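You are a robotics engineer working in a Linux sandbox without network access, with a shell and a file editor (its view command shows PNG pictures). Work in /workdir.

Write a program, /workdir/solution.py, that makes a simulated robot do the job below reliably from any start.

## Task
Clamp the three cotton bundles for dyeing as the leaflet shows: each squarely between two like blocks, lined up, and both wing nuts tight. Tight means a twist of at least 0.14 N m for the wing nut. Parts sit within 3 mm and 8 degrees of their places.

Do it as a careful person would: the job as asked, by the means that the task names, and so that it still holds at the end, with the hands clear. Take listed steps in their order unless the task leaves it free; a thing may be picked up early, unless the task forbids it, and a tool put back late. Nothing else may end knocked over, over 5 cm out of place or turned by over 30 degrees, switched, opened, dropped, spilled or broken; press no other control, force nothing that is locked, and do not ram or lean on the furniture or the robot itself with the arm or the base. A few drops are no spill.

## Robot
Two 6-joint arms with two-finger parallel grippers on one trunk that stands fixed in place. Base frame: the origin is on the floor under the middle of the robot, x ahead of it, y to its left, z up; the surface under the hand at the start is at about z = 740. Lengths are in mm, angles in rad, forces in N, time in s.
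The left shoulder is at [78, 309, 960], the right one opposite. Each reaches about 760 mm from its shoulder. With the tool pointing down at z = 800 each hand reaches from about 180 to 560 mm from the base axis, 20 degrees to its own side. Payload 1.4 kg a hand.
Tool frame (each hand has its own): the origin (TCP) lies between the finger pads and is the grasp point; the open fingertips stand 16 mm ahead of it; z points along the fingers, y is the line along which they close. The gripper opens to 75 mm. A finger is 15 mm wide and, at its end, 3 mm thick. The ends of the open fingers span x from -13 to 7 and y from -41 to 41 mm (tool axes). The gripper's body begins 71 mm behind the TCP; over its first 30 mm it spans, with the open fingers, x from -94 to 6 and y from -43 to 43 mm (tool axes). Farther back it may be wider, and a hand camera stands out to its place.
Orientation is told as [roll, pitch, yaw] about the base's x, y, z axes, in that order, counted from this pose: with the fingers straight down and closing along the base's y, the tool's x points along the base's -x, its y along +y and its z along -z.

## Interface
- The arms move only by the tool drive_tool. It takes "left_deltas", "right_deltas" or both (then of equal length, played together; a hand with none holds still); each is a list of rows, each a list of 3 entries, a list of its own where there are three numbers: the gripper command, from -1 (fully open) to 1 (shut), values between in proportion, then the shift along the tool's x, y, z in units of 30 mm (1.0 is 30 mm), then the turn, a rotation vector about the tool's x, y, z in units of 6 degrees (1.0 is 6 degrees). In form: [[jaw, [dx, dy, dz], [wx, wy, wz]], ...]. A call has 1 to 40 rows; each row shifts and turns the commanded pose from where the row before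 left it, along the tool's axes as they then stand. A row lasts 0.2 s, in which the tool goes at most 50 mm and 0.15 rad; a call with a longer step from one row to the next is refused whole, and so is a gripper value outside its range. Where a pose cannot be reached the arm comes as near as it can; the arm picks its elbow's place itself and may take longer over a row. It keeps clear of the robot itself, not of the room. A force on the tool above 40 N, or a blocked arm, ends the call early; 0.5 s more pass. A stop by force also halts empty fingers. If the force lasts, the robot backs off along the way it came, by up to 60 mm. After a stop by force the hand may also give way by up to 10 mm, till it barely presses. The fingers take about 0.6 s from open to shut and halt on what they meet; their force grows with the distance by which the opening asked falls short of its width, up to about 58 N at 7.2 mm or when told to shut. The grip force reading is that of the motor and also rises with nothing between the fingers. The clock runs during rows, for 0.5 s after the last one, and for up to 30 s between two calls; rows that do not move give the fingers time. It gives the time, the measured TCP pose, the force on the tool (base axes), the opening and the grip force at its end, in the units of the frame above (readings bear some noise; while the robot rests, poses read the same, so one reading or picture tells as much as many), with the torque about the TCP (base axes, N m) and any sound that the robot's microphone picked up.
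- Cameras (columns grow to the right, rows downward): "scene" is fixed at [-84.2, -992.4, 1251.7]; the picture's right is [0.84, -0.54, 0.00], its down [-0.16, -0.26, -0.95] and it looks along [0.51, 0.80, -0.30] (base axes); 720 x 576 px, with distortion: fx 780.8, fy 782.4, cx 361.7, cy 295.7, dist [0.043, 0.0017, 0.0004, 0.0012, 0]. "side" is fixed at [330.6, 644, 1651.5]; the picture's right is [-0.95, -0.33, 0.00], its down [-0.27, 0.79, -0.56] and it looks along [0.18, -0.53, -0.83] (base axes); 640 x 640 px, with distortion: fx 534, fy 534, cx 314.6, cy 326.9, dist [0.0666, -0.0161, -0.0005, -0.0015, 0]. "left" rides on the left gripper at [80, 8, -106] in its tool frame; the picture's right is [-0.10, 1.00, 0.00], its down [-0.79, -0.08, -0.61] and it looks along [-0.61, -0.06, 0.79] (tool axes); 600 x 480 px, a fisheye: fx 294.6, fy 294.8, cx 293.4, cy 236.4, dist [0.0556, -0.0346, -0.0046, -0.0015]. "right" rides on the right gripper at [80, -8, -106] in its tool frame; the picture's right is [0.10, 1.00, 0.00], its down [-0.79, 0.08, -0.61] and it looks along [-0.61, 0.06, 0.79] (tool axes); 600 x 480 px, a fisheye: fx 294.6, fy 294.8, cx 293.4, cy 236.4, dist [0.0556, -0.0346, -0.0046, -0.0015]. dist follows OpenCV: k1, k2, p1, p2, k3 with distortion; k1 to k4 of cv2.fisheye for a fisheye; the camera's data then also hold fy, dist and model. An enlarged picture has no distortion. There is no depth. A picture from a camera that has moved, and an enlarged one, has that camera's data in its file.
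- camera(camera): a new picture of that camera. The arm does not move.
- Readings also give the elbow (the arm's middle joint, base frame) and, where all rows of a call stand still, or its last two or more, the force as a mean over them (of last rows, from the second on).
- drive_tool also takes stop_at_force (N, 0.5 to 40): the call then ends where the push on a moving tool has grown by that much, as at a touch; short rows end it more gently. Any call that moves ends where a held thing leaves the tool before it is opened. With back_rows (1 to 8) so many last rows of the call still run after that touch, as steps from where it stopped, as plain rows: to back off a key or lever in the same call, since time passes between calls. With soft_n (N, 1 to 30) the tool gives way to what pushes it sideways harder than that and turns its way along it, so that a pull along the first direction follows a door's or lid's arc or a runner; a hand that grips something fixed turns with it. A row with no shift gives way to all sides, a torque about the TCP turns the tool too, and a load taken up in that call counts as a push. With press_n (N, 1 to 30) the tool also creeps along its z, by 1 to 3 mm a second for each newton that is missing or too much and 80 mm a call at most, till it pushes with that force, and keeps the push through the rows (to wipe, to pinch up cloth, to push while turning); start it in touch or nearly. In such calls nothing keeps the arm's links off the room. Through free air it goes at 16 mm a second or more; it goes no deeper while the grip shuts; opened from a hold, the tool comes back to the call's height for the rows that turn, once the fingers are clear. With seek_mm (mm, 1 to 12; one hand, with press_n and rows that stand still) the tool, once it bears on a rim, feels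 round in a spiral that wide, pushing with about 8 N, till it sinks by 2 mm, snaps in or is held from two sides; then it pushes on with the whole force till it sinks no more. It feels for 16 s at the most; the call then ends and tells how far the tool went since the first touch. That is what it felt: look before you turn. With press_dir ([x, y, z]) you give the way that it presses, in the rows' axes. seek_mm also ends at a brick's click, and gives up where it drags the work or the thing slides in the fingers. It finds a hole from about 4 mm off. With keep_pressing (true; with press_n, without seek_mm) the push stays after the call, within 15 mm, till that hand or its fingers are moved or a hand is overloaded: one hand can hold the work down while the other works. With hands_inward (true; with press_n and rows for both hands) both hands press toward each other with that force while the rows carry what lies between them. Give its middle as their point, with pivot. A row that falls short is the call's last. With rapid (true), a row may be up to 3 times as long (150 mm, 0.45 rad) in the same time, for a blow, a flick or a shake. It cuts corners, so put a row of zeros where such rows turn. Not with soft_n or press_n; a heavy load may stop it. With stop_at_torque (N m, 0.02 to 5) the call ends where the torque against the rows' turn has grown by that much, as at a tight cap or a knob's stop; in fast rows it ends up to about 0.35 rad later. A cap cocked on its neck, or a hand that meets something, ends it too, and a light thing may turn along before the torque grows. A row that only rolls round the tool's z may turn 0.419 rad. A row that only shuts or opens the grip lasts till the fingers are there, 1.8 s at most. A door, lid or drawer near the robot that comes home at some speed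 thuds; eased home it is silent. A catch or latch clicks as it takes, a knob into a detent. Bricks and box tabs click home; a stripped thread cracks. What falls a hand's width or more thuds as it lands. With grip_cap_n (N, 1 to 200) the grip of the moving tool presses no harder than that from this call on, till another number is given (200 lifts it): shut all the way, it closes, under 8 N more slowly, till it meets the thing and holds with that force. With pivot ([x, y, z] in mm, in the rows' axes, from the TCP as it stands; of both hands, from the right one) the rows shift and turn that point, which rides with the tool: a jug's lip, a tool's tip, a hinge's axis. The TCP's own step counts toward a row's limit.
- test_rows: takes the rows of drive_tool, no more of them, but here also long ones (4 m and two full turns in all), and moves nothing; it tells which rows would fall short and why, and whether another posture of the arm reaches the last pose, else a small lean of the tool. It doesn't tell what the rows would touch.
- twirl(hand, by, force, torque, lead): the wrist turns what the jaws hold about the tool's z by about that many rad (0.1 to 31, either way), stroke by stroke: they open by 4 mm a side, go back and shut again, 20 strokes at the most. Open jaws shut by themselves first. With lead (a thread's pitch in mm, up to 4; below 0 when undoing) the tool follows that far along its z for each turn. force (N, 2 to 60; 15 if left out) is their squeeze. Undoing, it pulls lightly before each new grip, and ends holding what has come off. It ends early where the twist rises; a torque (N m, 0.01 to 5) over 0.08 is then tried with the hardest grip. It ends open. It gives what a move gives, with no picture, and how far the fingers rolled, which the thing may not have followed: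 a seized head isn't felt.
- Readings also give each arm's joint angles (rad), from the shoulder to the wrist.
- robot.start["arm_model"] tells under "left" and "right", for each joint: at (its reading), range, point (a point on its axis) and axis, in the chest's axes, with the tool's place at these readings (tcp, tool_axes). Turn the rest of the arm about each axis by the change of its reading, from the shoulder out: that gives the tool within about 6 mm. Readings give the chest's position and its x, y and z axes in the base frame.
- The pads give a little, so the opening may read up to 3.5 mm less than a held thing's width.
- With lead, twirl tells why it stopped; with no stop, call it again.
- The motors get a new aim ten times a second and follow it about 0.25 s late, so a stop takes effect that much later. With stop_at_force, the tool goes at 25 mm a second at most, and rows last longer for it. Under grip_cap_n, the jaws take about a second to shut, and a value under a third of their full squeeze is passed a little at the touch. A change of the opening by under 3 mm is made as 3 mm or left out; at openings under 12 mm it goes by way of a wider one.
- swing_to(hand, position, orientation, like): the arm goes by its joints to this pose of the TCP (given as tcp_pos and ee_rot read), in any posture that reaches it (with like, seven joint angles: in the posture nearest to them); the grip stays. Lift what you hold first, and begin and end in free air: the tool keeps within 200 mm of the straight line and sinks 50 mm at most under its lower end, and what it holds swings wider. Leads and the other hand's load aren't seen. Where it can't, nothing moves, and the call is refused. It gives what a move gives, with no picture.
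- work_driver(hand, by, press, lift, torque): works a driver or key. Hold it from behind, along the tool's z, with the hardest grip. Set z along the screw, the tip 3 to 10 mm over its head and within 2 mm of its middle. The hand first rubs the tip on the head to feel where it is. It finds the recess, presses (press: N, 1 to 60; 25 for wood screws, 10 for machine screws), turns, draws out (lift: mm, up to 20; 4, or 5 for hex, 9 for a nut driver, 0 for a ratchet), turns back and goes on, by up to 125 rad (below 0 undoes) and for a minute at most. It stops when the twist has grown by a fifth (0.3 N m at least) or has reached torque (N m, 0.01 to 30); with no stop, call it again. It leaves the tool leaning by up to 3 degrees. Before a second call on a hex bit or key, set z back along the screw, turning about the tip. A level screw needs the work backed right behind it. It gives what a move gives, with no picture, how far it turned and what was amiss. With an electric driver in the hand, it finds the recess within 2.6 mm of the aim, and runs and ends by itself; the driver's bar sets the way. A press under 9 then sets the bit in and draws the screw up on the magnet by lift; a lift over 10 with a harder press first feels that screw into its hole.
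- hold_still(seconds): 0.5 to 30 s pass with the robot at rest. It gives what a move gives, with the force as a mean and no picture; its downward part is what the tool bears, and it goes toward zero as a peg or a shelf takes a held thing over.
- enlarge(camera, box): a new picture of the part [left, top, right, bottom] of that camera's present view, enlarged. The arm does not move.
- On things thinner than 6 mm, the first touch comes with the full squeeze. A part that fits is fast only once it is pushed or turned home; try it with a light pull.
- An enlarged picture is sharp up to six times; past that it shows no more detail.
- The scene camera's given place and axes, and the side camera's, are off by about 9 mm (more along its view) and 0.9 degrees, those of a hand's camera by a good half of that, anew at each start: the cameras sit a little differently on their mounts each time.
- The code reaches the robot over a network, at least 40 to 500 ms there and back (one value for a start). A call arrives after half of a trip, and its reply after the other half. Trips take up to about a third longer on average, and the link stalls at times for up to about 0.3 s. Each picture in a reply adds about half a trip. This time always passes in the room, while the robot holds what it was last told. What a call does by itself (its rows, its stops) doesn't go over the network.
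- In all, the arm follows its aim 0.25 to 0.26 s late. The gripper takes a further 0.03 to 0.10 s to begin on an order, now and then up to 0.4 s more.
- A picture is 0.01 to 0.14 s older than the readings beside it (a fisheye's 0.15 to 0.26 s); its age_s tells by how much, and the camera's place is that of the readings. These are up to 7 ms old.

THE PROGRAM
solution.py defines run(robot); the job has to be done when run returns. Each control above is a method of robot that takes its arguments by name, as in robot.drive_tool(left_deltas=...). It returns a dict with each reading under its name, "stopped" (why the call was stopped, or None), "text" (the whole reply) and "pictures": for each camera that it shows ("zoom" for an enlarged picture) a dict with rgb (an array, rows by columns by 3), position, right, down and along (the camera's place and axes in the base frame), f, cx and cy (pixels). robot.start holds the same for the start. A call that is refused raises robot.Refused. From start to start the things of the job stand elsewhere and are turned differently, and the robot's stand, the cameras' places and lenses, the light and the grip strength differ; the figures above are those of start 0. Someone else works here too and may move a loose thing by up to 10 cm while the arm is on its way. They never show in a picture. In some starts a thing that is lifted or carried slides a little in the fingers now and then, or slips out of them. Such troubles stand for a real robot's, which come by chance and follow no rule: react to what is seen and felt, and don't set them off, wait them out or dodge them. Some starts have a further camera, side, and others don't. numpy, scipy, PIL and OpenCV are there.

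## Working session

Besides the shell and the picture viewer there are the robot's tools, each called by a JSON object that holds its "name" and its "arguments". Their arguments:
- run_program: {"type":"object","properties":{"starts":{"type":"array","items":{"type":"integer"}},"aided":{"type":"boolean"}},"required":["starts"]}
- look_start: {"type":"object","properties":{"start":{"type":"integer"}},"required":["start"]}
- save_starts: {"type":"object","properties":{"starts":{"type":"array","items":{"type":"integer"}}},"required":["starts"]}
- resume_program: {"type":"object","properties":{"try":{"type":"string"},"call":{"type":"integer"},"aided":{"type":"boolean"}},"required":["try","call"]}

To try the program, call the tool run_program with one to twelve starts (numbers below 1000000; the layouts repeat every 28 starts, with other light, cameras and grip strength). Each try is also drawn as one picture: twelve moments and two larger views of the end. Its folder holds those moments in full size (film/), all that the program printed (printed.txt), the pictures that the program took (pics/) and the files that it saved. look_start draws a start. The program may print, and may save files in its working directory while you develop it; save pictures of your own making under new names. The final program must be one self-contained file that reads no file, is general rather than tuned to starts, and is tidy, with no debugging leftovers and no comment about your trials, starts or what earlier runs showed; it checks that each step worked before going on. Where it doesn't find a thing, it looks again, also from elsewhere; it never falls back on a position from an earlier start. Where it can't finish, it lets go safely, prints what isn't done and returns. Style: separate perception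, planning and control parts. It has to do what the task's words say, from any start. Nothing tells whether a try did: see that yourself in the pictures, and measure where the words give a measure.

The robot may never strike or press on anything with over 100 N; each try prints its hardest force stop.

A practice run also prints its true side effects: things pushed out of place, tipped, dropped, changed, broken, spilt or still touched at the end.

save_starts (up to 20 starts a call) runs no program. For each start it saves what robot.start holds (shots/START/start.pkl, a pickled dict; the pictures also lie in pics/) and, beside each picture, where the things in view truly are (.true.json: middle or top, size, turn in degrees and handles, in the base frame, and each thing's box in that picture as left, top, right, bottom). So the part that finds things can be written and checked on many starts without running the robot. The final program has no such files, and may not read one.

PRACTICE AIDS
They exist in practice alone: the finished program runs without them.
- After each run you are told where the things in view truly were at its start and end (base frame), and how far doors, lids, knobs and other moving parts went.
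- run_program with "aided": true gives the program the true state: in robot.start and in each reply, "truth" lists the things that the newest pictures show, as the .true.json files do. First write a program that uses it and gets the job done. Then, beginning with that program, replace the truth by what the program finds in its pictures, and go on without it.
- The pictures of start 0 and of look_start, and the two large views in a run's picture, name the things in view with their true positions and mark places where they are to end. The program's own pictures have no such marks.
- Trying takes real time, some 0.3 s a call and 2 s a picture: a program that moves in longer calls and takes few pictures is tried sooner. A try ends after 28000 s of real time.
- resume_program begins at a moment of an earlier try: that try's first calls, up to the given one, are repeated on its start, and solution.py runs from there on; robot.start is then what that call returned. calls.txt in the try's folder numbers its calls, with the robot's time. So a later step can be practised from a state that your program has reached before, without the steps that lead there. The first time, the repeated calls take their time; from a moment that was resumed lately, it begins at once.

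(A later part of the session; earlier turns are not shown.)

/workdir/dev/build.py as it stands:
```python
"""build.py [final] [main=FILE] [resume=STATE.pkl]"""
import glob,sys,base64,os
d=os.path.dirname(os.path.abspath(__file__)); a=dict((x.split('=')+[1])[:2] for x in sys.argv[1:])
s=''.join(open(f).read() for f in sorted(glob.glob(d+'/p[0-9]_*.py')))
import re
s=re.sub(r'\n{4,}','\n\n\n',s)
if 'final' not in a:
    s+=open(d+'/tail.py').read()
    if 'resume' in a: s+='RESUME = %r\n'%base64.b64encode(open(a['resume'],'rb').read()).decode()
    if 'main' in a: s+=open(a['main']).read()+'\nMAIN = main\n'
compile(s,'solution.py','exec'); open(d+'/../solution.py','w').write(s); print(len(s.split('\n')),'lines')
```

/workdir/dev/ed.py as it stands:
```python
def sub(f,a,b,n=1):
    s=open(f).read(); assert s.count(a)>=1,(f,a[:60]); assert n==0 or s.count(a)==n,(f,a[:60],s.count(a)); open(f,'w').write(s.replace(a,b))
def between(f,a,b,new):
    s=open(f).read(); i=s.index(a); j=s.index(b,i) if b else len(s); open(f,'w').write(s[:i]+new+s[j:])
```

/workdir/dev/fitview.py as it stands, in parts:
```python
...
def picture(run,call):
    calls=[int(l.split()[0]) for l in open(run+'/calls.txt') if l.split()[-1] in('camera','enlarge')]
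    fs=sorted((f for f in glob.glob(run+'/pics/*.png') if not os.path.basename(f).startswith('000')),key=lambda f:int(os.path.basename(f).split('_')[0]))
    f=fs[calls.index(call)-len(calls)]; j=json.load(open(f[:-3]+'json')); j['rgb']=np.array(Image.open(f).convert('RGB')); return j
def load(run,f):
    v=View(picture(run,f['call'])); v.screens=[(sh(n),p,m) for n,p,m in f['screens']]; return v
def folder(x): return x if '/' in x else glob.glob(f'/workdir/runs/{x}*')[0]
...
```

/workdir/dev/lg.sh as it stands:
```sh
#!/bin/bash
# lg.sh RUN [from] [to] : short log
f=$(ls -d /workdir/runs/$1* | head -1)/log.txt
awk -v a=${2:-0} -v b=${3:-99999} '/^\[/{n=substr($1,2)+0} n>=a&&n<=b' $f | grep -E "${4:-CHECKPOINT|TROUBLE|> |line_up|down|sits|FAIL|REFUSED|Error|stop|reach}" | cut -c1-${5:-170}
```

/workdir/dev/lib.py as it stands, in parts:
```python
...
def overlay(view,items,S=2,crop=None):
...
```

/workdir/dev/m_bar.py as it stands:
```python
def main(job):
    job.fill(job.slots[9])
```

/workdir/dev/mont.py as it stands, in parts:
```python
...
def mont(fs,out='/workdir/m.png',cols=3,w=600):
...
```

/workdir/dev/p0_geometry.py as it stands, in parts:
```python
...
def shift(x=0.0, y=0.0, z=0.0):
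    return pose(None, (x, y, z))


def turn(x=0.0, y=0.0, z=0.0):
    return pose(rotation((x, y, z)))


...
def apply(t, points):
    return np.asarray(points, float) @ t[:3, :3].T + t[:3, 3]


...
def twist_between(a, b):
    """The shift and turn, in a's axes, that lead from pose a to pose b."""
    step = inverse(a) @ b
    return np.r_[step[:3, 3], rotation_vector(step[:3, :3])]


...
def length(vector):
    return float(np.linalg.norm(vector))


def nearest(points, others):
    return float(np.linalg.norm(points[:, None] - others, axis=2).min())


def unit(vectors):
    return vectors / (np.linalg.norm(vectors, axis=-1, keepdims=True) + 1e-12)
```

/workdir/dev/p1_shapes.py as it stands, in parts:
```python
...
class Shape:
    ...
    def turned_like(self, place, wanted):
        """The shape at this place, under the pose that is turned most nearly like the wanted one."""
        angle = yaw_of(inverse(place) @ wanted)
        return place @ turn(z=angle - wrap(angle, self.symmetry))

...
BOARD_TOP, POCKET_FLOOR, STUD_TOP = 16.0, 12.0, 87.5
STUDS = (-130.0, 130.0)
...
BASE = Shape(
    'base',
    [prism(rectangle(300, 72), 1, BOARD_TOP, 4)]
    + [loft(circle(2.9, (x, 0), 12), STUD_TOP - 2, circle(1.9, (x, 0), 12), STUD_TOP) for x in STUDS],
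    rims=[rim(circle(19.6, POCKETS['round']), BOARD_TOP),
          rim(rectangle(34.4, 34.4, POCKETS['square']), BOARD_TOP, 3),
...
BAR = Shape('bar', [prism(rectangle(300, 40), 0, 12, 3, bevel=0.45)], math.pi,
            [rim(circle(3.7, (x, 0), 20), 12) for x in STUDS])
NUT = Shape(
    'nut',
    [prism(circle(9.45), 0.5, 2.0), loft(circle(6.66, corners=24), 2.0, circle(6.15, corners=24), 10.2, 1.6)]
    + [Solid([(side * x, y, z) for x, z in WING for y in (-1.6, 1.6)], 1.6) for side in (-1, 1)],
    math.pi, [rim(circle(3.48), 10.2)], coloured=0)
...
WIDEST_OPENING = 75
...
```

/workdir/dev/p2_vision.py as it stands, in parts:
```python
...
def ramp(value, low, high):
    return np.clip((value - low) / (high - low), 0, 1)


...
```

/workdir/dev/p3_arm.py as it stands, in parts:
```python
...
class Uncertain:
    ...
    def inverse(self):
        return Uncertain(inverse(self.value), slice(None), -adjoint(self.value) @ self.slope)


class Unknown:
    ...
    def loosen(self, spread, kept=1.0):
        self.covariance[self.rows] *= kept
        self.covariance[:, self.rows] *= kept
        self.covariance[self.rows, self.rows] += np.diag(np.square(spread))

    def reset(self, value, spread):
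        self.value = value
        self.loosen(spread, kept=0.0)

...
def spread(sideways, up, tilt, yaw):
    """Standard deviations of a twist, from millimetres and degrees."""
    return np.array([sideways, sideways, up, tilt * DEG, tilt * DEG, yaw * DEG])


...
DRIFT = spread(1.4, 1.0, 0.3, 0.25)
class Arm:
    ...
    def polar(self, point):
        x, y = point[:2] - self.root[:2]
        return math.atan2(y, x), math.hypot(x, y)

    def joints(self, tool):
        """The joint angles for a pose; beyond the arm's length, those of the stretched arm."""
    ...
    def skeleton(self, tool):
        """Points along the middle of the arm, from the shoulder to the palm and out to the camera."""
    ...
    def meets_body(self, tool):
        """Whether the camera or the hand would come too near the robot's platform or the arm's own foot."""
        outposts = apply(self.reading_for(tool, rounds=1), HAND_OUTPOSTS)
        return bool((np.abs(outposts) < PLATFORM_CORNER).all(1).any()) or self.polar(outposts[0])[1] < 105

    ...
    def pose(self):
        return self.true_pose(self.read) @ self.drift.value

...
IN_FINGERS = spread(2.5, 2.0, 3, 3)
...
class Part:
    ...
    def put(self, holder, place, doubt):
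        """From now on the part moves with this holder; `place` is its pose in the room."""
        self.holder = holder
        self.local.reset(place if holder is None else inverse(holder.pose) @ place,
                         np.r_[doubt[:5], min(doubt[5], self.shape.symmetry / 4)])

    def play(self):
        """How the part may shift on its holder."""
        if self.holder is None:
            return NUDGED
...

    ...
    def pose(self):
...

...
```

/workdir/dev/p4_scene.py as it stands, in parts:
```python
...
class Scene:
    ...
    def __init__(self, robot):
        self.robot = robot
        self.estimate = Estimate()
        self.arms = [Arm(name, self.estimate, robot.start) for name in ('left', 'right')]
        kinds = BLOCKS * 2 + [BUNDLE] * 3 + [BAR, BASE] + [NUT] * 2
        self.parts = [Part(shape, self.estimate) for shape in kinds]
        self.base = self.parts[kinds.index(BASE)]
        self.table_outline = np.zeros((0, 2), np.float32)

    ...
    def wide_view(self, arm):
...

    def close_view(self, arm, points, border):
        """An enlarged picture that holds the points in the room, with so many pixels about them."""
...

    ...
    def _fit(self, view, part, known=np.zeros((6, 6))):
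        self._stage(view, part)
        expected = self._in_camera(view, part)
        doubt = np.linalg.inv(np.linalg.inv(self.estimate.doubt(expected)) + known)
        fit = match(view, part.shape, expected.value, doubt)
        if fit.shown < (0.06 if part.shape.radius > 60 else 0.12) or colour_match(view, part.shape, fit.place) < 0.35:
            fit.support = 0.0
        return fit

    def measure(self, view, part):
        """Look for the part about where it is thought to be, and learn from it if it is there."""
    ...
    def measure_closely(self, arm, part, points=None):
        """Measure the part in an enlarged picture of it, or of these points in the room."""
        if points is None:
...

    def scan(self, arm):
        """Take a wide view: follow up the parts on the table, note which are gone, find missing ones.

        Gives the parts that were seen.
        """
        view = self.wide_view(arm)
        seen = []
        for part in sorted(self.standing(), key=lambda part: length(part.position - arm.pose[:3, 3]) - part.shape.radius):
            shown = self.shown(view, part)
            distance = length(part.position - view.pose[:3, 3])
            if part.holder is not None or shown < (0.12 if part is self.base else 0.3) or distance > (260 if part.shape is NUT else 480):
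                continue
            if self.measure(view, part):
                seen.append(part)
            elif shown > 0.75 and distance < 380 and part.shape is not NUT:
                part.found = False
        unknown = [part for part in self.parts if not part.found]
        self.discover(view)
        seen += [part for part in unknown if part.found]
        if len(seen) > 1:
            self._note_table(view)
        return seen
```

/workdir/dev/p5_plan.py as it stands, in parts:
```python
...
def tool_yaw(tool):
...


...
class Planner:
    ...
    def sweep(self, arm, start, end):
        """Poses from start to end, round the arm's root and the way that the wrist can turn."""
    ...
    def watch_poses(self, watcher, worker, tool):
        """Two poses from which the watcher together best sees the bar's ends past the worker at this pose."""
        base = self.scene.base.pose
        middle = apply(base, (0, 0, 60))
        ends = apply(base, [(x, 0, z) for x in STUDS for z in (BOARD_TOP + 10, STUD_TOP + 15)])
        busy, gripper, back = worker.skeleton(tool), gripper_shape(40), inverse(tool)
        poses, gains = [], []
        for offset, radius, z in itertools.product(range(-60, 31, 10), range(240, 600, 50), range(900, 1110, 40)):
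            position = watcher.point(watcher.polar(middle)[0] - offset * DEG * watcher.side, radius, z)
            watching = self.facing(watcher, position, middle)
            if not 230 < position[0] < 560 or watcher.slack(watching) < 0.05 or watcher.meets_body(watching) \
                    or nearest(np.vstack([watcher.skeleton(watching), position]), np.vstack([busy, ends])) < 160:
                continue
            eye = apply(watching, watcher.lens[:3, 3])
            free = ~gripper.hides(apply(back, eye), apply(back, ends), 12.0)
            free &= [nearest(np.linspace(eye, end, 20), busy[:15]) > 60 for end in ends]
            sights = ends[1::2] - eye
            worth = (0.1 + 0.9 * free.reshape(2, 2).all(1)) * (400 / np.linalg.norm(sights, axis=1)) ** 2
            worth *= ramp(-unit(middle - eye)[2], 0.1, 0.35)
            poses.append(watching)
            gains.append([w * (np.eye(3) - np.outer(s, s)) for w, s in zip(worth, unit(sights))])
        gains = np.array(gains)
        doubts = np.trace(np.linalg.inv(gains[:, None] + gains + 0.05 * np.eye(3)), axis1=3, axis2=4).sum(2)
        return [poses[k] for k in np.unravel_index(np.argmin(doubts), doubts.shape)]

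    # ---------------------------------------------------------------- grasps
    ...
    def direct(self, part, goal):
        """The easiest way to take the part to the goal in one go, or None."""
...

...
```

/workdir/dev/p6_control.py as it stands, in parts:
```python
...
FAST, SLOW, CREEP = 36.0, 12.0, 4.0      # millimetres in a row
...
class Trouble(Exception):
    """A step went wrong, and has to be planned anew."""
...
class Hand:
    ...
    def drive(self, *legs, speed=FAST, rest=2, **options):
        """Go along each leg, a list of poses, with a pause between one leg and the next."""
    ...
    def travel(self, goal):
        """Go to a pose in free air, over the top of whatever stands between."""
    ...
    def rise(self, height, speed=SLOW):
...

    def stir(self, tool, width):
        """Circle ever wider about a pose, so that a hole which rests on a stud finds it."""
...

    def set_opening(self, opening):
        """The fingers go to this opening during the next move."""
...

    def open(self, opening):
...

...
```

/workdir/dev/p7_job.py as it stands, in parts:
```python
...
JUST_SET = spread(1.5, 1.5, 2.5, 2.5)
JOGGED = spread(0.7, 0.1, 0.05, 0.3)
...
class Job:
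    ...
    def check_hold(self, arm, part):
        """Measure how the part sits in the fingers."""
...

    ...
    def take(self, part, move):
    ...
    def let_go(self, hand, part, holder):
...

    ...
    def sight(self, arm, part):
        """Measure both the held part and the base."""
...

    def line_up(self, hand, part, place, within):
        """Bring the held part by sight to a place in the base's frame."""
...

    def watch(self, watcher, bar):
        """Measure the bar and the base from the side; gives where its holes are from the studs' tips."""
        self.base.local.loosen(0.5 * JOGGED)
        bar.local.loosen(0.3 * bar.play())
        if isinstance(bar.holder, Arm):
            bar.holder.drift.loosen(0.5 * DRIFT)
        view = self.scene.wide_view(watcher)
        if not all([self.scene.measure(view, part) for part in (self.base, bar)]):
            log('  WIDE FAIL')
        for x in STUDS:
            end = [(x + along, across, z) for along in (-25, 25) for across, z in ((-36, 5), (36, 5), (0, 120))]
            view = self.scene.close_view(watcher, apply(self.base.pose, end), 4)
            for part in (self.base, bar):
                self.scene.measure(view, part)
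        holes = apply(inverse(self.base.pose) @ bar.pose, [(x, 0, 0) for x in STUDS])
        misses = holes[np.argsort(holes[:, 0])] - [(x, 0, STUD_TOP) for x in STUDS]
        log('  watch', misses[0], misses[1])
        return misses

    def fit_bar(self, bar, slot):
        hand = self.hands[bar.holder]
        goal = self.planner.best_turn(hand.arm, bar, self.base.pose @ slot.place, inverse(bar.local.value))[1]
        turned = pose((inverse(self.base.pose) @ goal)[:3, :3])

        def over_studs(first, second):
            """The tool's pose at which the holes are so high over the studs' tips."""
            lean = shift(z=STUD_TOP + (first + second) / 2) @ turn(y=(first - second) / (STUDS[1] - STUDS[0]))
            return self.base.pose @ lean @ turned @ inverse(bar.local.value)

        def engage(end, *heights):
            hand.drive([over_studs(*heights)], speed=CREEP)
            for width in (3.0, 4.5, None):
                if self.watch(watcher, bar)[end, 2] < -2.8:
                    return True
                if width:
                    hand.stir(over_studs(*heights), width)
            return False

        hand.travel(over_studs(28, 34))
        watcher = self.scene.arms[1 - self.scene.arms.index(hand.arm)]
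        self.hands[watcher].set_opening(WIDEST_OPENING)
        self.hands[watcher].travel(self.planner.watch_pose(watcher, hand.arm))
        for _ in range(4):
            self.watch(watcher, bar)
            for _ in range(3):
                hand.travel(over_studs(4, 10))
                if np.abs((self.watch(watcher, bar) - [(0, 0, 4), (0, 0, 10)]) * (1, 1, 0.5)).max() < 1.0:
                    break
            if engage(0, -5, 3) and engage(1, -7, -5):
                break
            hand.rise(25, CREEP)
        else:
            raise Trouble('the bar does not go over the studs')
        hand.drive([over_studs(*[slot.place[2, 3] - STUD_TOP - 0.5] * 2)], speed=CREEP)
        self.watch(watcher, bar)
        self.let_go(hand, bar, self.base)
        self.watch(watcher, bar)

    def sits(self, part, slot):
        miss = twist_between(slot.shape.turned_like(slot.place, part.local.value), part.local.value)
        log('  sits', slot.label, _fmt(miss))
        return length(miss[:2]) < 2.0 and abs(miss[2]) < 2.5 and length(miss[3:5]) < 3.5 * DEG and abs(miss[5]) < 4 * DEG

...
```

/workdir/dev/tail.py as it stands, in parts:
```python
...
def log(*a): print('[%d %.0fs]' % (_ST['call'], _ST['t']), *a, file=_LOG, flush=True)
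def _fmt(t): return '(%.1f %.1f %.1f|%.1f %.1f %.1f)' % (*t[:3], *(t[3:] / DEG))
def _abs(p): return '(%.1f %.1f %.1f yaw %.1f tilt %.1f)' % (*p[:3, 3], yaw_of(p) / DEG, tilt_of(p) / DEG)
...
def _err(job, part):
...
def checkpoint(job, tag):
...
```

```bash
cd /workdir/dev && export OMP_NUM_THREADS=1 OPENBLAS_NUM_THREADS=1; python - <<'EOF'
from ed import *
sub('p5_plan.py','''        return [poses[k] for k in np.unravel_index(np.argmin(doubts), doubts.shape)]
''','''        for pair in np.transpose(np.unravel_index(np.argsort(doubts, axis=None), doubts.shape)):
            if all(map(keeps_off, self.sweep(watcher, *(poses[k] for k in pair)))):
                return [poses[k] for k in pair]
''')
sub('p5_plan.py','''        poses, gains = [], []
''','''
        def keeps_off(watching):
            return nearest(np.vstack([watcher.skeleton(watching), watching[:3, 3]]), np.vstack([busy, ends])) > 150

        poses, gains = [], []
''')
sub('p5_plan.py',''' or watcher.meets_body(watching) \\
                    or nearest(np.vstack([watcher.skeleton(watching), position]), np.vstack([busy, ends])) < 160:''',''' or watcher.meets_body(watching) \\
                    or not keeps_off(watching):''')
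sub('p5_plan.py',"ramp(-unit(middle - eye)[2], 0.1, 0.35)","ramp(unit(eye - middle)[2], 0.2, 0.45)")
between('p7_job.py','    def watch(','    def fit_bar(','''    def watch(self, hand, stands, bar):
        """Measure the bar and the base from each stand; gives where its holes are from the studs' tips."""
        self.base.local.loosen(0.5 * JOGGED)
        bar.local.loosen(0.3 * bar.play())
        if isinstance(bar.holder, Arm):
            bar.holder.drift.loosen(0.5 * DRIFT)
        for stand in sorted(stands, key=lambda stand: length((stand - hand.arm.pose)[:3, 3])):
            if length((stand - hand.arm.pose)[:3, 3]) > 15:
                hand.travel(stand)
            self.scene.measure_ends(hand.arm, bar)
        holes = apply(inverse(self.base.pose) @ bar.pose, [(x, 0, 0) for x in STUDS])
        misses = holes[np.argsort(holes[:, 0])] - [(x, 0, STUD_TOP) for x in STUDS]
        log('  watch', misses[0], misses[1], _err(self, bar)[-45:])
        return misses

''')
sub('p4_scene.py','''    def scan(self, arm):''','''    def measure_ends(self, arm, bar):
        """Measure the base and the bar over it, in an enlarged picture of each end."""
        box = np.array([(x, y, z) for x in (-30, 30) for y, z in ((-36, 0), (36, 0), (0, 130))])
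        eye = apply(arm.pose, arm.lens[:3, 3])
        for x in sorted(STUDS, key=lambda x: length(apply(self.base.pose, (x, 0, 0)) - eye)):
            view = self.close_view(arm, apply(self.base.pose, box + (x, 0, 0)), 6)
            view.depth_error = 0.02
            for part in (self.base, bar):
                self.measure(view, part)

    def scan(self, arm):''')
between('p7_job.py','''        def engage(end''','    def sits(','''        def engage(end, *heights):
            hand.drive([over_studs(*heights)], speed=CREEP)
            for width in (3.0, 4.5, None):
                if watch()[end, 2] < -2.8:
                    return True
                if width:
                    hand.stir(over_studs(*heights), width)
            return False

        hand.travel(over_studs(22, 28))
        watcher = next(other for other in self.hands.values() if other is not hand)
        watcher.set_opening(WIDEST_OPENING)
        watch = functools.partial(self.watch, watcher, self.planner.watch_poses(watcher.arm, hand.arm, over_studs(8, 8)), bar)
        for _ in range(4):
            watch()
            for _ in range(3):
                hand.travel(over_studs(4, 10))
                if np.abs((watch() - [(0, 0, 4), (0, 0, 10)]) * (1, 1, 0.5)).max() < 1.0:
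                    break
            if engage(0, -5, 3) and engage(1, -7, -5):
                hand.drive([over_studs(-12, -12)], speed=CREEP)
                if watch()[:, 2].max() < -8:
                    break
            hand.rise(30, CREEP)
        else:
            raise Trouble('the bar does not go over the studs')
        hand.drive([over_studs(*[slot.place[2, 3] - STUD_TOP - 0.5] * 2)], speed=CREEP)
        self.let_go(hand, bar, self.base)
        watch()

''')
EOF
python build.py main=m_bar.py resume=../runs/016_start9/state_0256.pkl
```

```text
1868 lines
```

{"name": "resume_program", "arguments": {"try": "016_start9", "call": 256, "aided": true}}

```text
start 9: the program ran to its end; ended at 488 s after 57 calls; force stops 0; side effects: none; picture: runs/022_start9/film.png
truly, at the start (base frame, mm): dye clamp base middle [384.0, 201.0, 784.0], turned 53.0 degrees; round resist block middle [352.0, 422.0, 748.0], turned -126.0 degrees; round resist block middle [492.0, 451.0, 748.0], turned -138.0 degrees; folded cotton bundle middle [440.0, -50.0, 750.0], turned 139.0 degrees; square resist block middle [336.0, 491.0, 748.0], turned -49.0 degrees; square resist block middle [418.0, 604.0, 748.0], turned 114.0 degrees; folded cotton bundle middle [529.0, -31.0, 750.0], turned 41.0 degrees; triangle resist block middle [258.0, 567.0, 748.0], turned -71.0 degrees; triangle resist block middle [419.0, 416.0, 748.0], turned -177.0 degrees; folded cotton bundle middle [536.0, -197.0, 750.0], turned 27.0 degrees; clamp bar middle [570.0, 184.0, 746.0], turned -78.0 degrees; wing nut middle [279.0, -34.0, 750.0], turned -114.0 degrees; wing nut middle [341.0, -63.0, 750.0], turned -85.0 degrees
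truly, at the end (base frame, mm): dye clamp base middle [384.0, 200.0, 784.0], turned 52.0 degrees; round resist block middle [337.0, 140.0, 796.0], turned -168.0 degrees; round resist block middle [337.0, 140.0, 760.0], turned 93.0 degrees; folded cotton bundle middle [384.0, 200.0, 778.0], turned 142.0 degrees; square resist block middle [384.0, 200.0, 760.0], turned -129.0 degrees; square resist block middle [383.0, 199.0, 796.0], turned 51.0 degrees; folded cotton bundle middle [429.0, 257.0, 778.0], turned 142.0 degrees; triangle resist block middle [439.0, 260.0, 760.0], turned -68.0 degrees; triangle resist block middle [430.0, 251.0, 796.0], turned 173.0 degrees; folded cotton bundle middle [338.0, 139.0, 778.0], turned 52.0 degrees; clamp bar middle [384.0, 201.0, 810.0], turned 52.0 degrees; wing nut middle [279.0, -34.0, 750.0], turned -114.0 degrees; wing nut middle [341.0, -63.0, 750.0], turned -85.0 degrees; dye clamp leaflet middle [748.0, 100.0, 873.0], turned -88.0 degrees
calls 313 sim 487.0 cpu 13 missing []
```

```bash
cd /workdir/dev && ./lg.sh 022_start9 262 400 'watch|drive_tool left|FAIL|TROUBLE|sits|Error' 140 | head -50; python build.py main=m_bar.py resume=../runs/016_start5/state_0261.pkl
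```

```text
[263 424s] drive_tool left 30  [380.1, 196.2, 870.6] F [0.9, -0.44, 0.01] T [0.01, 0.0, -0.01] w 39.4 50.6 
[269 436s]   watch [-0.4 -1.2 21.5] [-0.5  0.7 29.2]  2.3) true (0.8 0.6 112.0 yaw 1.0 tilt 0.0) 3
[270 438s] drive_tool left 5  [381.3, 197.2, 852.1] F [-0.42, 0.23, -0.15] T [0.0, 0.01, 0.02] w 39.4 51.2 
[275 443s]   watch [ 1.5 -0.1  3.8] [ 1.4  0.2 10.1] t 1.4) true (2.2 0.4 94.0 yaw 1.0 tilt 0.0) 1
[276 445s] drive_tool left 5  [379.9, 195.7, 852.6] F [-0.71, 0.38, -0.58] T [0.03, 0.03, -0.03] w 39.4 50.8 
[281 450s]   watch [-1.2  0.9  4.2] [-1.3 -0.5 11. ] 1.5) true (-0.6 0.8 95.0 yaw -0.0 tilt 0.0) 1
[282 452s] drive_tool left 5  [380.9, 195.8, 852.2] F [-0.94, 0.61, -0.77] T [0.0, 0.0, 0.02] w 39.4 50.8 
[287 456s]   watch [-0.4 -0.5  4.2] [-0.5 -1.  10.1]  1.3) true (0.0 0.0 94.0 yaw -0.0 tilt 0.0) 1
[288 459s] drive_tool left 5  [380.7, 196.6, 844.8] F [-0.93, 0.18, -0.34] T [0.0, 0.05, 0.01] w 39.4 50.7 
[293 463s]   watch [-0.1 -0.1 -3.6] [-0.2 -0.4  3.3]  1.5) true (0.8 0.6 87.0 yaw -0.0 tilt 0.0) 2
[294 466s] drive_tool left 4  [380.1, 197.4, 838.7] F [0.99, -0.99, -0.63] T [-0.01, 0.02, -0.01] w 39.4 50.6 
[299 470s]   watch [-0.9  0.3 -8.1] [-0.9  0.4 -5.1]  0.7) true (0.2 1.4 80.0 yaw -0.0 tilt 0.0) 1
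[300 472s] drive_tool left 4  [381.5, 198.1, 833.8] F [-1.32, 0.53, -0.74] T [0.02, -0.01, -0.01] w 39.4 50.6 
[305 477s]   watch [  0.2  -0.6 -11.9] [  0.2  -0.  -10.6] t 0.3) true (0.8 0.6 75.0 yaw 1.0 tilt 0.0) 0
[306 479s] drive_tool left 6  [381.0, 198.3, 821.7] F [0.86, -0.83, 4.06] T [0.03, 0.1, 0.04] w 39.4 51.0 
[307 481s] drive_tool left 3  [380.2, 198.7, 820.0] F [0.24, -0.29, 0.82] T [-0.02, 0.05, 0.0] w 51.3 0.0 
[308 482s] drive_tool left 6  [382.0, 197.9, 864.3] F [-0.07, -0.09, -1.01] T [0.0, 0.02, -0.01] w 51.3 0.1 
[313 487s]   watch [  0.5   0.2 -23.2] [  0.4  -0.7 -22.9]  0.4) true (0.8 0.6 64.0 yaw -0.0 tilt 0.0) 0
[313 487s]   sits bar (-0.4 0.2 0.4|-0.4 0.1 -0.2)
1868 lines
```

{"name": "resume_program", "arguments": {"try": "016_start5", "call": 261, "aided": true}}

```text
start 5: the program ran to its end; ended at 543 s after 51 calls; force stops 0; side effects: none; picture: runs/023_start5/film.png
truly, at the start (base frame, mm): dye clamp base middle [361.0, 117.0, 784.0], turned -116.0 degrees; round resist block middle [311.0, 328.0, 748.0], turned -59.0 degrees; round resist block middle [478.0, 478.0, 748.0], turned -82.0 degrees; folded cotton bundle middle [477.0, -81.0, 750.0], turned -86.0 degrees; square resist block middle [288.0, 395.0, 748.0], turned -84.0 degrees; square resist block middle [401.0, 486.0, 748.0], turned -80.0 degrees; folded cotton bundle middle [392.0, -142.0, 750.0], turned -109.0 degrees; triangle resist block middle [323.0, 502.0, 748.0], turned 93.0 degrees; triangle resist block middle [374.0, 329.0, 748.0], turned -84.0 degrees; folded cotton bundle middle [535.0, -304.0, 750.0], turned -95.0 degrees; clamp bar middle [531.0, 146.0, 746.0], turned 99.0 degrees; wing nut middle [324.0, -123.0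, 750.0], turned -108.0 degrees; wing nut middle [415.0, -236.0, 750.0], turned -37.0 degrees
truly, at the end (base frame, mm): dye clamp base middle [361.0, 117.0, 784.0], turned -116.0 degrees; round resist block middle [394.0, 186.0, 760.0], turned -157.0 degrees; round resist block middle [393.0, 185.0, 796.0], turned -115.0 degrees; folded cotton bundle middle [329.0, 46.0, 778.0], turned -26.0 degrees; square resist block middle [359.0, 117.0, 796.0], turned 156.0 degrees; square resist block middle [361.0, 116.0, 760.0], turned -116.0 degrees; folded cotton bundle middle [394.0, 184.0, 778.0], turned -26.0 degrees; triangle resist block middle [323.0, 55.0, 796.0], turned 4.0 degrees; triangle resist block middle [329.0, 47.0, 760.0], turned -116.0 degrees; folded cotton bundle middle [361.0, 115.0, 778.0], turned -25.0 degrees; clamp bar middle [360.0, 117.0, 810.0], turned 65.0 degrees; wing nut middle [324.0, -123.0, 750.0], turned -108.0 degrees; wing nut middle [415.0, -236.0, 750.0], turned -37.0 degrees; dye clamp leaflet middle [773.0, 137.0, 873.0], turned -85.0 degrees
calls 312 sim 541.7 cpu 13 missing []
```

```bash
cd /workdir/dev && ./lg.sh 023_start5 267 400 'watch|drive_tool left|FAIL|TROUBLE|sits|Error' 140 | head -50
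```

```text
[268 475s] drive_tool left 15  [361.0, 119.1, 869.6] F [1.53, -0.44, -0.63] T [0.01, -0.01, 0.01] w 39.4 59.8 
[274 488s]   watch [ 1.8 -1.4 20.1] [ 1.7 -2.1 27.5] ) true (1.8 -1.4 111.0 yaw -180.0 tilt 0.0) 3
[275 491s] drive_tool left 5  [363.7, 119.5, 854.1] F [0.05, 0.25, -0.32] T [0.01, 0.0, 0.0] w 39.4 59.8 
[280 496s]   watch [-0.3  1.   5.5] [-0.4  1.3 11.7] 4) true (-0.4 0.9 96.0 yaw -180.0 tilt 0.0) 1
[281 499s] drive_tool left 5  [363.2, 120.2, 852.9] F [0.11, 0.23, -0.37] T [0.0, -0.02, 0.0] w 39.4 60.2 
[286 504s]   watch [-0.5  0.4  4.1] [-0.6  0.7 10.8] 5) true (-0.4 0.9 95.0 yaw -180.0 tilt 0.0) 1
[287 508s] drive_tool left 5  [362.3, 120.4, 844.8] F [0.04, 0.26, 0.05] T [-0.01, -0.02, -0.01] w 39.4 59.6 
[292 513s]   watch [-0.8 -0.6 -3.9] [-0.9 -0.7  2.5] ) true (-0.9 -0.4 86.0 yaw -180.0 tilt 0.0) 1
[293 516s] drive_tool left 4  [362.3, 118.0, 839.1] F [-1.45, 1.56, -0.32] T [-0.01, -0.03, 0.01] w 39.4 60.1 
[298 521s]   watch [ 1.2  1.3 -7.9] [ 1.2  0.2 -4.7] .7) true (0.9 0.4 81.0 yaw -180.0 tilt 0.0) 1
[299 524s] drive_tool left 4  [362.3, 119.9, 833.1] F [-1.15, 1.66, -0.8] T [-0.01, 0.0, -0.01] w 39.4 60.0 
[304 529s]   watch [ -0.5   0.6 -12.8] [ -0.5  -0.3 -12.4] .1) true (0.0 0.0 74.0 yaw -180.0 tilt 0.0) 0
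[305 533s] drive_tool left 5  [361.5, 119.5, 822.4] F [0.5, -0.01, 0.04] T [-0.1, 0.03, 0.01] w 39.4 59.4 
[306 534s] drive_tool left 3  [361.5, 119.6, 822.3] F [0.0, 0.07, 0.05] T [-0.02, 0.04, 0.01] w 51.5 0.0 
[307 536s] drive_tool left 6  [361.7, 119.4, 866.4] F [0.02, 0.35, -0.98] T [0.02, 0.0, 0.01] w 51.5 0.1 
[312 542s]   watch [  0.4  -0.8 -23.3] [  0.4  -0.3 -23.6] 1) true (0.4 -0.9 64.0 yaw -179.0 tilt 0.0) 0
[312 542s]   sits bar (-0.4 0.6 0.1|-0.1 -0.1 0.1)
```

```bash
cd /workdir/dev && export OMP_NUM_THREADS=1 OPENBLAS_NUM_THREADS=1; head -3 ../runs/023_start5/calls.txt; tail -2 ../runs/023_start5/calls.txt; ls ../runs/023_start5/ ../runs/022_start9 | grep state
cat > m_nut.py <<'EOF'
def main(job):
    sc,pl,base=job.scene,job.planner,job.base
    nuts=[p for p in sc.parts if p.shape is NUT]
    opts=[(pl.direct(n,base.pose@shift(x,0,STUD_TOP)),n,x) for n in nuts for x in STUDS]
    move,nut,x=min((o for o in opts if o[0]),key=lambda o:o[0].cost)
    job.take(nut,move); job.check_hold(move.arm,nut); arm=move.arm; hand=job.hands[arm]
    stud=base.pose@shift(x,0,STUD_TOP); az=arm.polar(stud[:3,3])[0]
    yaw0=az+math.pi/2
    def place(h,turned=0):
        p=shift(x,0,STUD_TOP+h); t=base.pose@p@inverse(nut.local.value)
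        return p@turn(z=yaw0-turned-tool_yaw(t))
    def tool(h,turned=0): return base.pose@place(h,turned)@inverse(nut.local.value)
    log('joints',[arm.joints(tool(0,t)) for t in (0,1.57,3.14)])
    job.line_up(hand,nut,place(30),5)
    job.line_up(hand,nut,place(10),.5)
    checkpoint(job,'hover')
    def look():
        job.sight(arm,nut); log('  nut',_fmt(twist_between(base.pose@place(0),nut.pose)),[t for t in _ST['truth'] if 'nut' in t['name']][:2] if 0 else '')
    hand.drive([tool(2)],speed=CREEP); look()
    hand.drive([tool(-1)],speed=CREEP); look()
    hand.drive([tool(-3)],speed=CREEP); look()
    hand.drive([tool(-3-.5*s,math.pi*s) for s in np.linspace(0,1,26)[1:]]); look()
    hand.open(50); nut.put(base,nut.pose,JUST_SET); sc.measure_closely(arm,nut)
    log([t for t in _ST['truth'] if 'nut' in t['name'] or 'base' in t['name']])
EOF
python build.py main=m_nut.py resume=../runs/023_start5/state_0312.pkl
```

```text
1 0.7 s enlarge
2 2.1 s camera
3 8.0 s enlarge
311 541.9 s enlarge
312 542.6 s enlarge
state_0256.pkl
state_0313.pkl
state_0261.pkl
state_0312.pkl
1890 lines
```

{"name": "resume_program", "arguments": {"try": "023_start5", "call": 312, "aided": true}}

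```text
start 5: the program ran to its end; ended at 574 s after 11 calls; force stops 0; side effects: dc nut is still touched; picture: runs/024_start5/film.png
truly, at the start (base frame, mm): dye clamp base middle [361.0, 117.0, 784.0], turned -116.0 degrees; round resist block middle [311.0, 328.0, 748.0], turned -59.0 degrees; round resist block middle [478.0, 478.0, 748.0], turned -82.0 degrees; folded cotton bundle middle [477.0, -81.0, 750.0], turned -86.0 degrees; square resist block middle [288.0, 395.0, 748.0], turned -84.0 degrees; square resist block middle [401.0, 486.0, 748.0], turned -80.0 degrees; folded cotton bundle middle [392.0, -142.0, 750.0], turned -109.0 degrees; triangle resist block middle [323.0, 502.0, 748.0], turned 93.0 degrees; triangle resist block middle [374.0, 329.0, 748.0], turned -84.0 degrees; folded cotton bundle middle [535.0, -304.0, 750.0], turned -95.0 degrees; clamp bar middle [531.0, 146.0, 746.0], turned 99.0 degrees; wing nut middle [324.0, -123.0, 750.0], turned -108.0 degrees; wing nut middle [415.0, -236.0, 750.0], turned -37.0 degrees
truly, at the end (base frame, mm): dye clamp base middle [361.0, 117.0, 784.0], turned -116.0 degrees; round resist block middle [393.0, 185.0, 796.0], turned -115.0 degrees; folded cotton bundle middle [329.0, 46.0, 778.0], turned -26.0 degrees; square resist block middle [359.0, 117.0, 796.0], turned 156.0 degrees; folded cotton bundle middle [394.0, 184.0, 778.0], turned -26.0 degrees; triangle resist block middle [323.0, 55.0, 796.0], turned 4.0 degrees; triangle resist block middle [329.0, 47.0, 760.0], turned -116.0 degrees; folded cotton bundle middle [361.0, 115.0, 778.0], turned -25.0 degrees; clamp bar middle [360.0, 117.0, 810.0], turned 65.0 degrees; wing nut middle [416.0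, 231.0, 872.0], turned -11.0 degrees; wing nut middle [415.0, -236.0, 750.0], turned -37.0 degrees; centre medallion middle [355.0, -715.0, 744.0], turned -90.0 degrees; dye clamp leaflet middle [773.0, 137.0, 873.0], turned -85.0 degrees; red fabric petal middle [301.0, -815.0, 746.0], turned -88.0 degrees
<run_path>.Trouble: the base is not where it was
calls 323 sim 572.9 cpu 2 missing []
```

```bash
cd /workdir/dev && ./lg.sh 024_start5 312 400 . 200 | grep -v "^\[.*\] [0-9]* [a-z]* (" | head -70
```

```text
[312 0s] > take nut11 left
[313 550s] drive_tool right 28  [310.2, -417.9, 941.6] F [0.27, 0.31, 0.71] T [-0.05, -0.04, 0.02] w 74.5 0.1 
[314 556s] drive_tool left 27  [320.6, -122.0, 809.7] F [-0.82, 1.47, 0.41] T [0.01, -0.02, -0.01] w 58.1 0.2 
[315 556s]   measure #0 nut 11 OK sup 0.65 shown 1.00 d 177 (-1.2 -1.8 -1.4|-0.2 0.3 -1.2) err [ 0.4 -2.3 -0.1] 0.7
[315 556s]   measure #1 base 10 OK sup 0.89 shown 0.21 d 281 (0.2 1.3 -1.6|-0.0 -0.2 -0.3) err [-2.  -1.2  0.6] 0.8
[316 556s]   measure #2 nut 11 OK sup 0.76 shown 1.00 d 180 (0.2 -3.0 -2.9|0.6 -0.3 0.4) err [ 1.4 -0.8 -0.3] 1.0
[317 559s] drive_tool left 6  [322.0, -124.1, 761.7] F [-0.41, 0.64, 0.4] T [0.01, -0.04, 0.04] w 58.1 0.0 
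[318 562s] drive_tool left 6 {'grip_cap_n': 25} [322.0, -124.3, 761.3] F [-0.15, 0.04, 0.45] T [0.01, 0.02, 0.0] w 34.7 21.1 
[319 564s] drive_tool left 6  [320.4, -124.3, 805.3] F [1.35, -1.65, -0.66] T [-0.01, -0.03, -0.01] w 34.7 21.2 
[320 564s]   measure #3 nut 11 OK sup 0.85 shown 0.88 d 142 (-0.7 -3.3 0.0|0.7 -1.5 -1.0) onbase est (233.9 74.4 42.5 yaw -173.0 tilt 1.8) true (233.3 71.5 44.0 yaw 7.0 tilt 0.0) 2
[320 564s] joints [array([-0.2,  0.4,  1.6,  1.1,  0.3,  1.6]), array([-0.2,  0.4,  1.7,  0.8, -0. , -0. ]), array([-0.2,  0.5,  1.5,  1.2, -0.3, -1.6])]
[321 573s] drive_tool left 34  [415.8, 227.5, 878.2] F [0.32, 0.22, 0.72] T [-0.01, 0.03, 0.0] w 34.7 21.7 
[323 573s]   measure #4 nut 11 OK sup 0.85 shown 0.88 d 142 (-0.0 -0.3 -0.2|0.1 -0.2 0.1) onbase est (-130.7 0.3 118.4 yaw -75.7 tilt 0.4) true (-126.6 -0.5 122.0 yaw 105.0 tilt 0.0) 0
[323 573s] Traceback (most recent call last):
  File "solution.py", line 1859, in run
    try: MAIN(job) if MAIN else job.run()
         ~~~~^^^^^
  File "solution.py", line 1877, in main
    job.line_up(hand,nut,place(30),5)
    ~~~~~~~~~~~^^^^^^^^^^^^^^^^^^^^^^
  File "solution.py", line 1622, in line_up
    raise Trouble('the base is not where it was')
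<run_path>.Trouble: the base is not where it was
[323 573s] left errors [ 0.4 -0.5  0.  -0.6  0.2  0.5  0.7  0.5  0.1 -0.1 -0.2  0.1] [-3.3 -1.6  2.9]
[323 573s] right errors [-0.2 -0.2  0.3 -0.4  1.8 -4.8  0.3  0.8  0.3 -0.1  0.1 -0.1] [ 2.7 -6.2  3.5]
[323 573s] CHECKPOINT end
```

```bash
cd /workdir/dev && export OMP_NUM_THREADS=1 OPENBLAS_NUM_THREADS=1; python - <<'EOF'
from fitview import *
run=folder('024'); F=pickle.load(open(run+'/fits.pkl','rb')); ims=[]
for k in (2,3,4):
    v=load(run,F[k]); ims.append(overlay(v,[(NUT,F[k]['place'])],S=1))
for c in (315,322): ims.append(picture(run,c)['rgb'])
mont(ims,cols=3)
EOF
```

```text
(no output)
```

View /workdir/m.png

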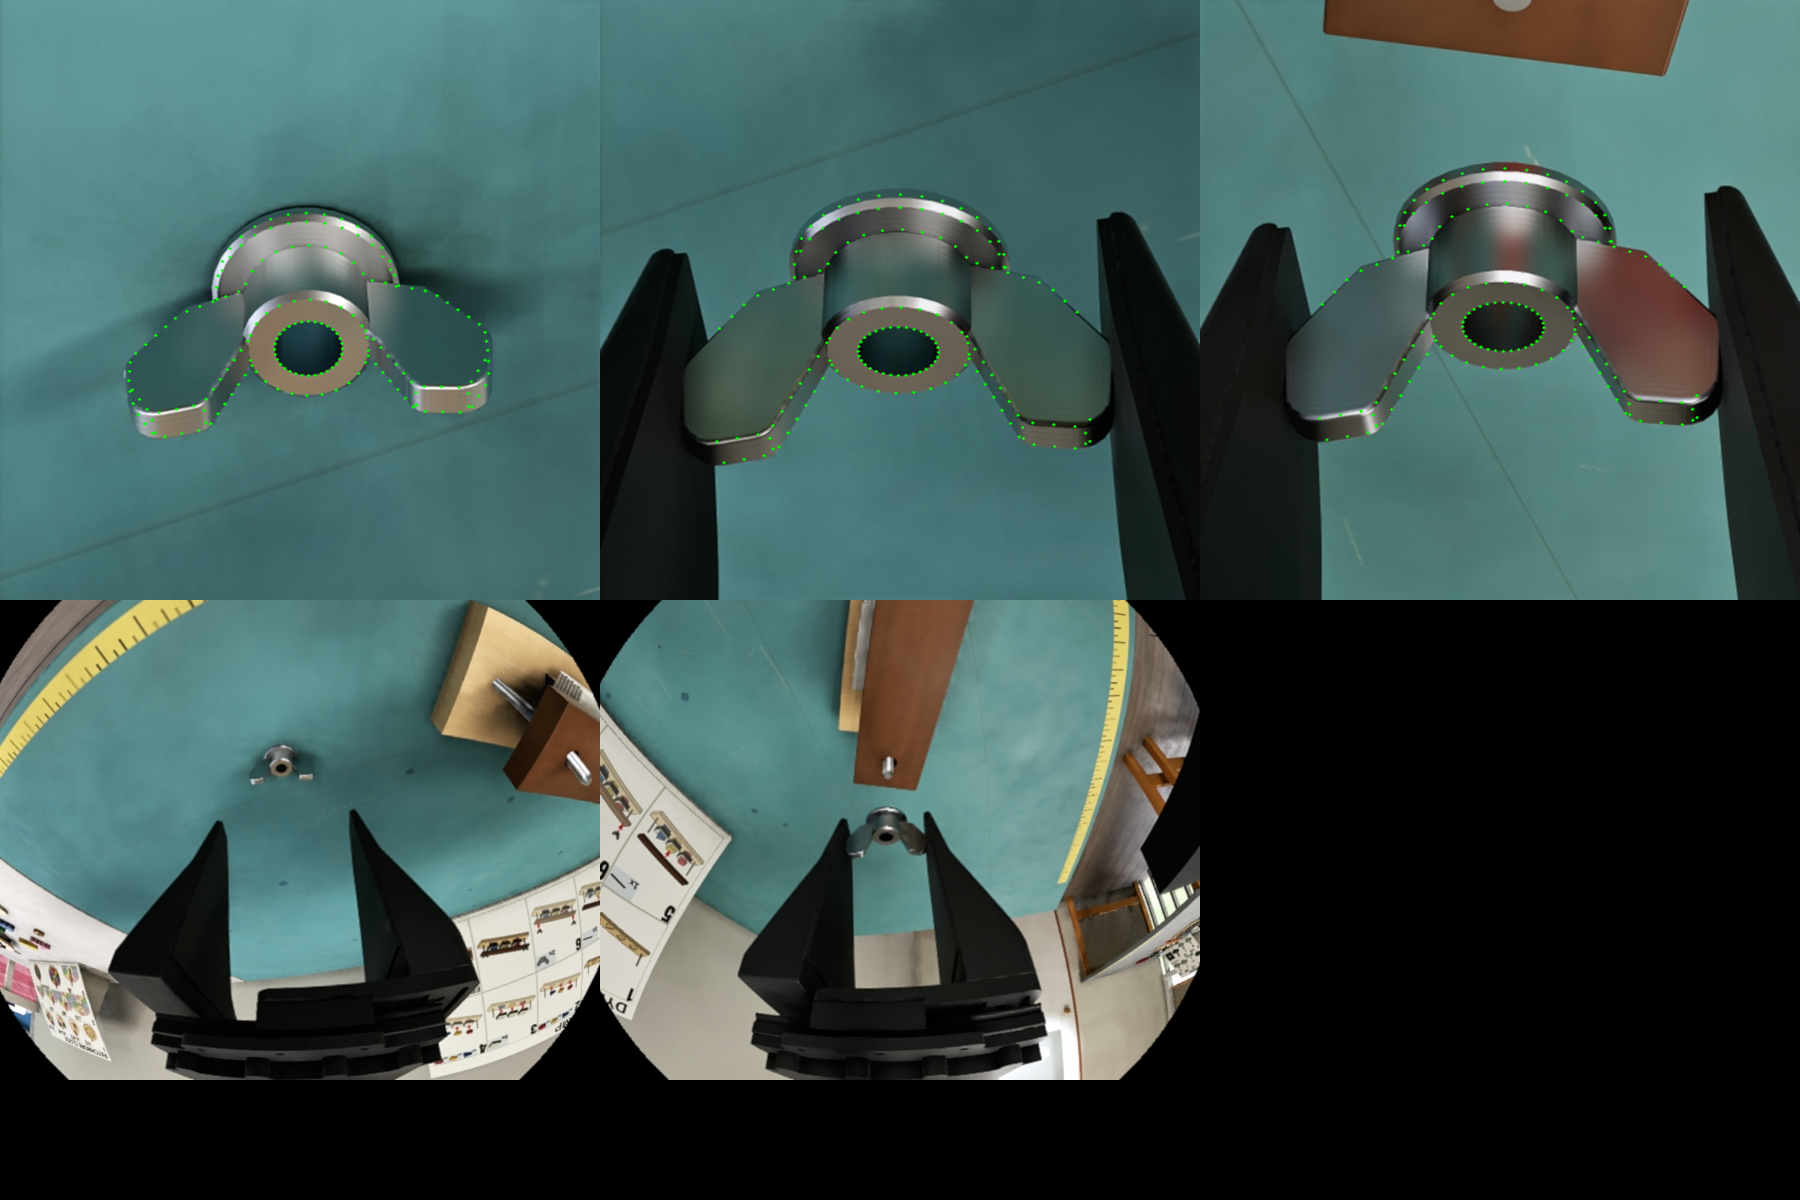

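```bash
cd /workdir/dev && export OMP_NUM_THREADS=1 OPENBLAS_NUM_THREADS=1; python - <<'EOF'
from ed import *
sub('p4_scene.py',"        if fit.shown < (0.06 if part.shape.radius > 60 else 0.12) or colour_match","        if (fit.shown < 0.12 and part.shape.radius < 60) or colour_match")
sub('p4_scene.py','''        self.base = self.parts[kinds.index(BASE)]
''','''        self.base, self.bar = (self.parts[kinds.index(shape)] for shape in (BASE, BAR))
''')
EOF
cat > m_nut.py <<'EOF'
def main(job):
    sc,pl,base=job.scene,job.planner,job.base; bar=sc.bar
    bar.local.reset(BAR.turned_like(shift(z=64),bar.local.value),spread(.4,.3,.2,.15))
    nuts=[p for p in sc.parts if p.shape is NUT]
    nut=[n for n in nuts if n.holder is not None][0]; arm=nut.holder; hand=job.hands[arm]; x=-130
    stud=base.pose@shift(x,0,STUD_TOP); az=arm.polar(stud[:3,3])[0]
    yaw0=az+math.pi/2
    def place(h,turned=0):
        p=shift(x,0,STUD_TOP+h); t=base.pose@p@inverse(nut.local.value)
        return p@turn(z=yaw0-turned-tool_yaw(t))
    def tool(h,turned=0): return base.pose@place(h,turned)@inverse(nut.local.value)
    def look(wide=False):
        base.local.loosen(.5*JOGGED); nut.local.loosen(.1*IN_FINGERS)
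        if wide:
            v=sc.wide_view(arm); sc.measure(v,bar); sc.measure(v,base)
        v=sc.close_view(arm,np.vstack([apply(nut.pose,NUT.corners),apply(base.pose,[(x+a,b,76) for a in(-22,22) for b in(-22,22)])]),4)
        for p in (bar,base,nut): sc.measure(v,p)
        log('  nut',_abs(shift(-x,0,-STUD_TOP)@inverse(base.pose)@nut.pose))
    look(True)
    for t in (0,0,.5,1,1.5,2,2.5,3.14): hand.travel(tool(10,t)) if t==0 else hand.drive([tool(10,t)]); look(True)
    hand.drive([tool(10,t) for t in np.linspace(3.14,0,12)])
    for t in (0,0): hand.travel(tool(8,t)); look()
    checkpoint(job,'hover')
    hand.drive([tool(2)],speed=CREEP); look()
    hand.drive([tool(-1)],speed=CREEP); look()
    hand.drive([tool(-3)],speed=CREEP); look()
    for k in range(4):
        hand.drive([tool(-3-.5*s,math.pi*s) for s in np.linspace(k/4,k/4+.25,7)[1:]]); look()
    hand.open(50); nut.put(base,nut.pose,JUST_SET); sc.measure_closely(arm,nut)
    log([t for t in _ST['truth'] if 'nut' in t['name'] or 'base' in t['name']])
EOF
python build.py main=m_nut.py resume=../runs/024_start5/state_0323.pkl
```

```text
1896 lines
```

{"name": "resume_program", "arguments": {"try": "024_start5", "call": 323, "aided": true}}

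```text
start 5: the program ran to its end; ended at 640 s after 47 calls; force stops 0; side effects: none; picture: runs/025_start5/film.png
truly, at the start (base frame, mm): dye clamp base middle [361.0, 117.0, 784.0], turned -116.0 degrees; round resist block middle [311.0, 328.0, 748.0], turned -59.0 degrees; round resist block middle [478.0, 478.0, 748.0], turned -82.0 degrees; folded cotton bundle middle [477.0, -81.0, 750.0], turned -86.0 degrees; square resist block middle [288.0, 395.0, 748.0], turned -84.0 degrees; square resist block middle [401.0, 486.0, 748.0], turned -80.0 degrees; folded cotton bundle middle [392.0, -142.0, 750.0], turned -109.0 degrees; triangle resist block middle [323.0, 502.0, 748.0], turned 93.0 degrees; triangle resist block middle [374.0, 329.0, 748.0], turned -84.0 degrees; folded cotton bundle middle [535.0, -304.0, 750.0], turned -95.0 degrees; clamp bar middle [531.0, 146.0, 746.0], turned 99.0 degrees; wing nut middle [324.0, -123.0, 750.0], turned -108.0 degrees; wing nut middle [415.0, -236.0, 750.0], turned -37.0 degrees
truly, at the end (base frame, mm): dye clamp base middle [361.0, 117.0, 784.0], turned -116.0 degrees; round resist block middle [393.0, 185.0, 796.0], turned -115.0 degrees; folded cotton bundle middle [329.0, 46.0, 778.0], turned -26.0 degrees; square resist block middle [359.0, 117.0, 796.0], turned 156.0 degrees; folded cotton bundle middle [394.0, 184.0, 778.0], turned -26.0 degrees; triangle resist block middle [323.0, 55.0, 796.0], turned 4.0 degrees; triangle resist block middle [329.0, 47.0, 760.0], turned -116.0 degrees; folded cotton bundle middle [361.0, 115.0, 778.0], turned -25.0 degrees; clamp bar middle [360.0, 117.0, 810.0], turned 65.0 degrees; wing nut middle [422.0, 284.0, 750.0],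 turned -138.0 degrees; wing nut middle [415.0, -236.0, 750.0], turned -37.0 degrees; centre medallion middle [355.0, -715.0, 744.0], turned -90.0 degrees; dye clamp leaflet middle [773.0, 137.0, 873.0], turned -85.0 degrees; red fabric petal middle [301.0, -815.0, 746.0], turned -88.0 degrees
calls 370 sim 639.5 cpu 9 missing []
```

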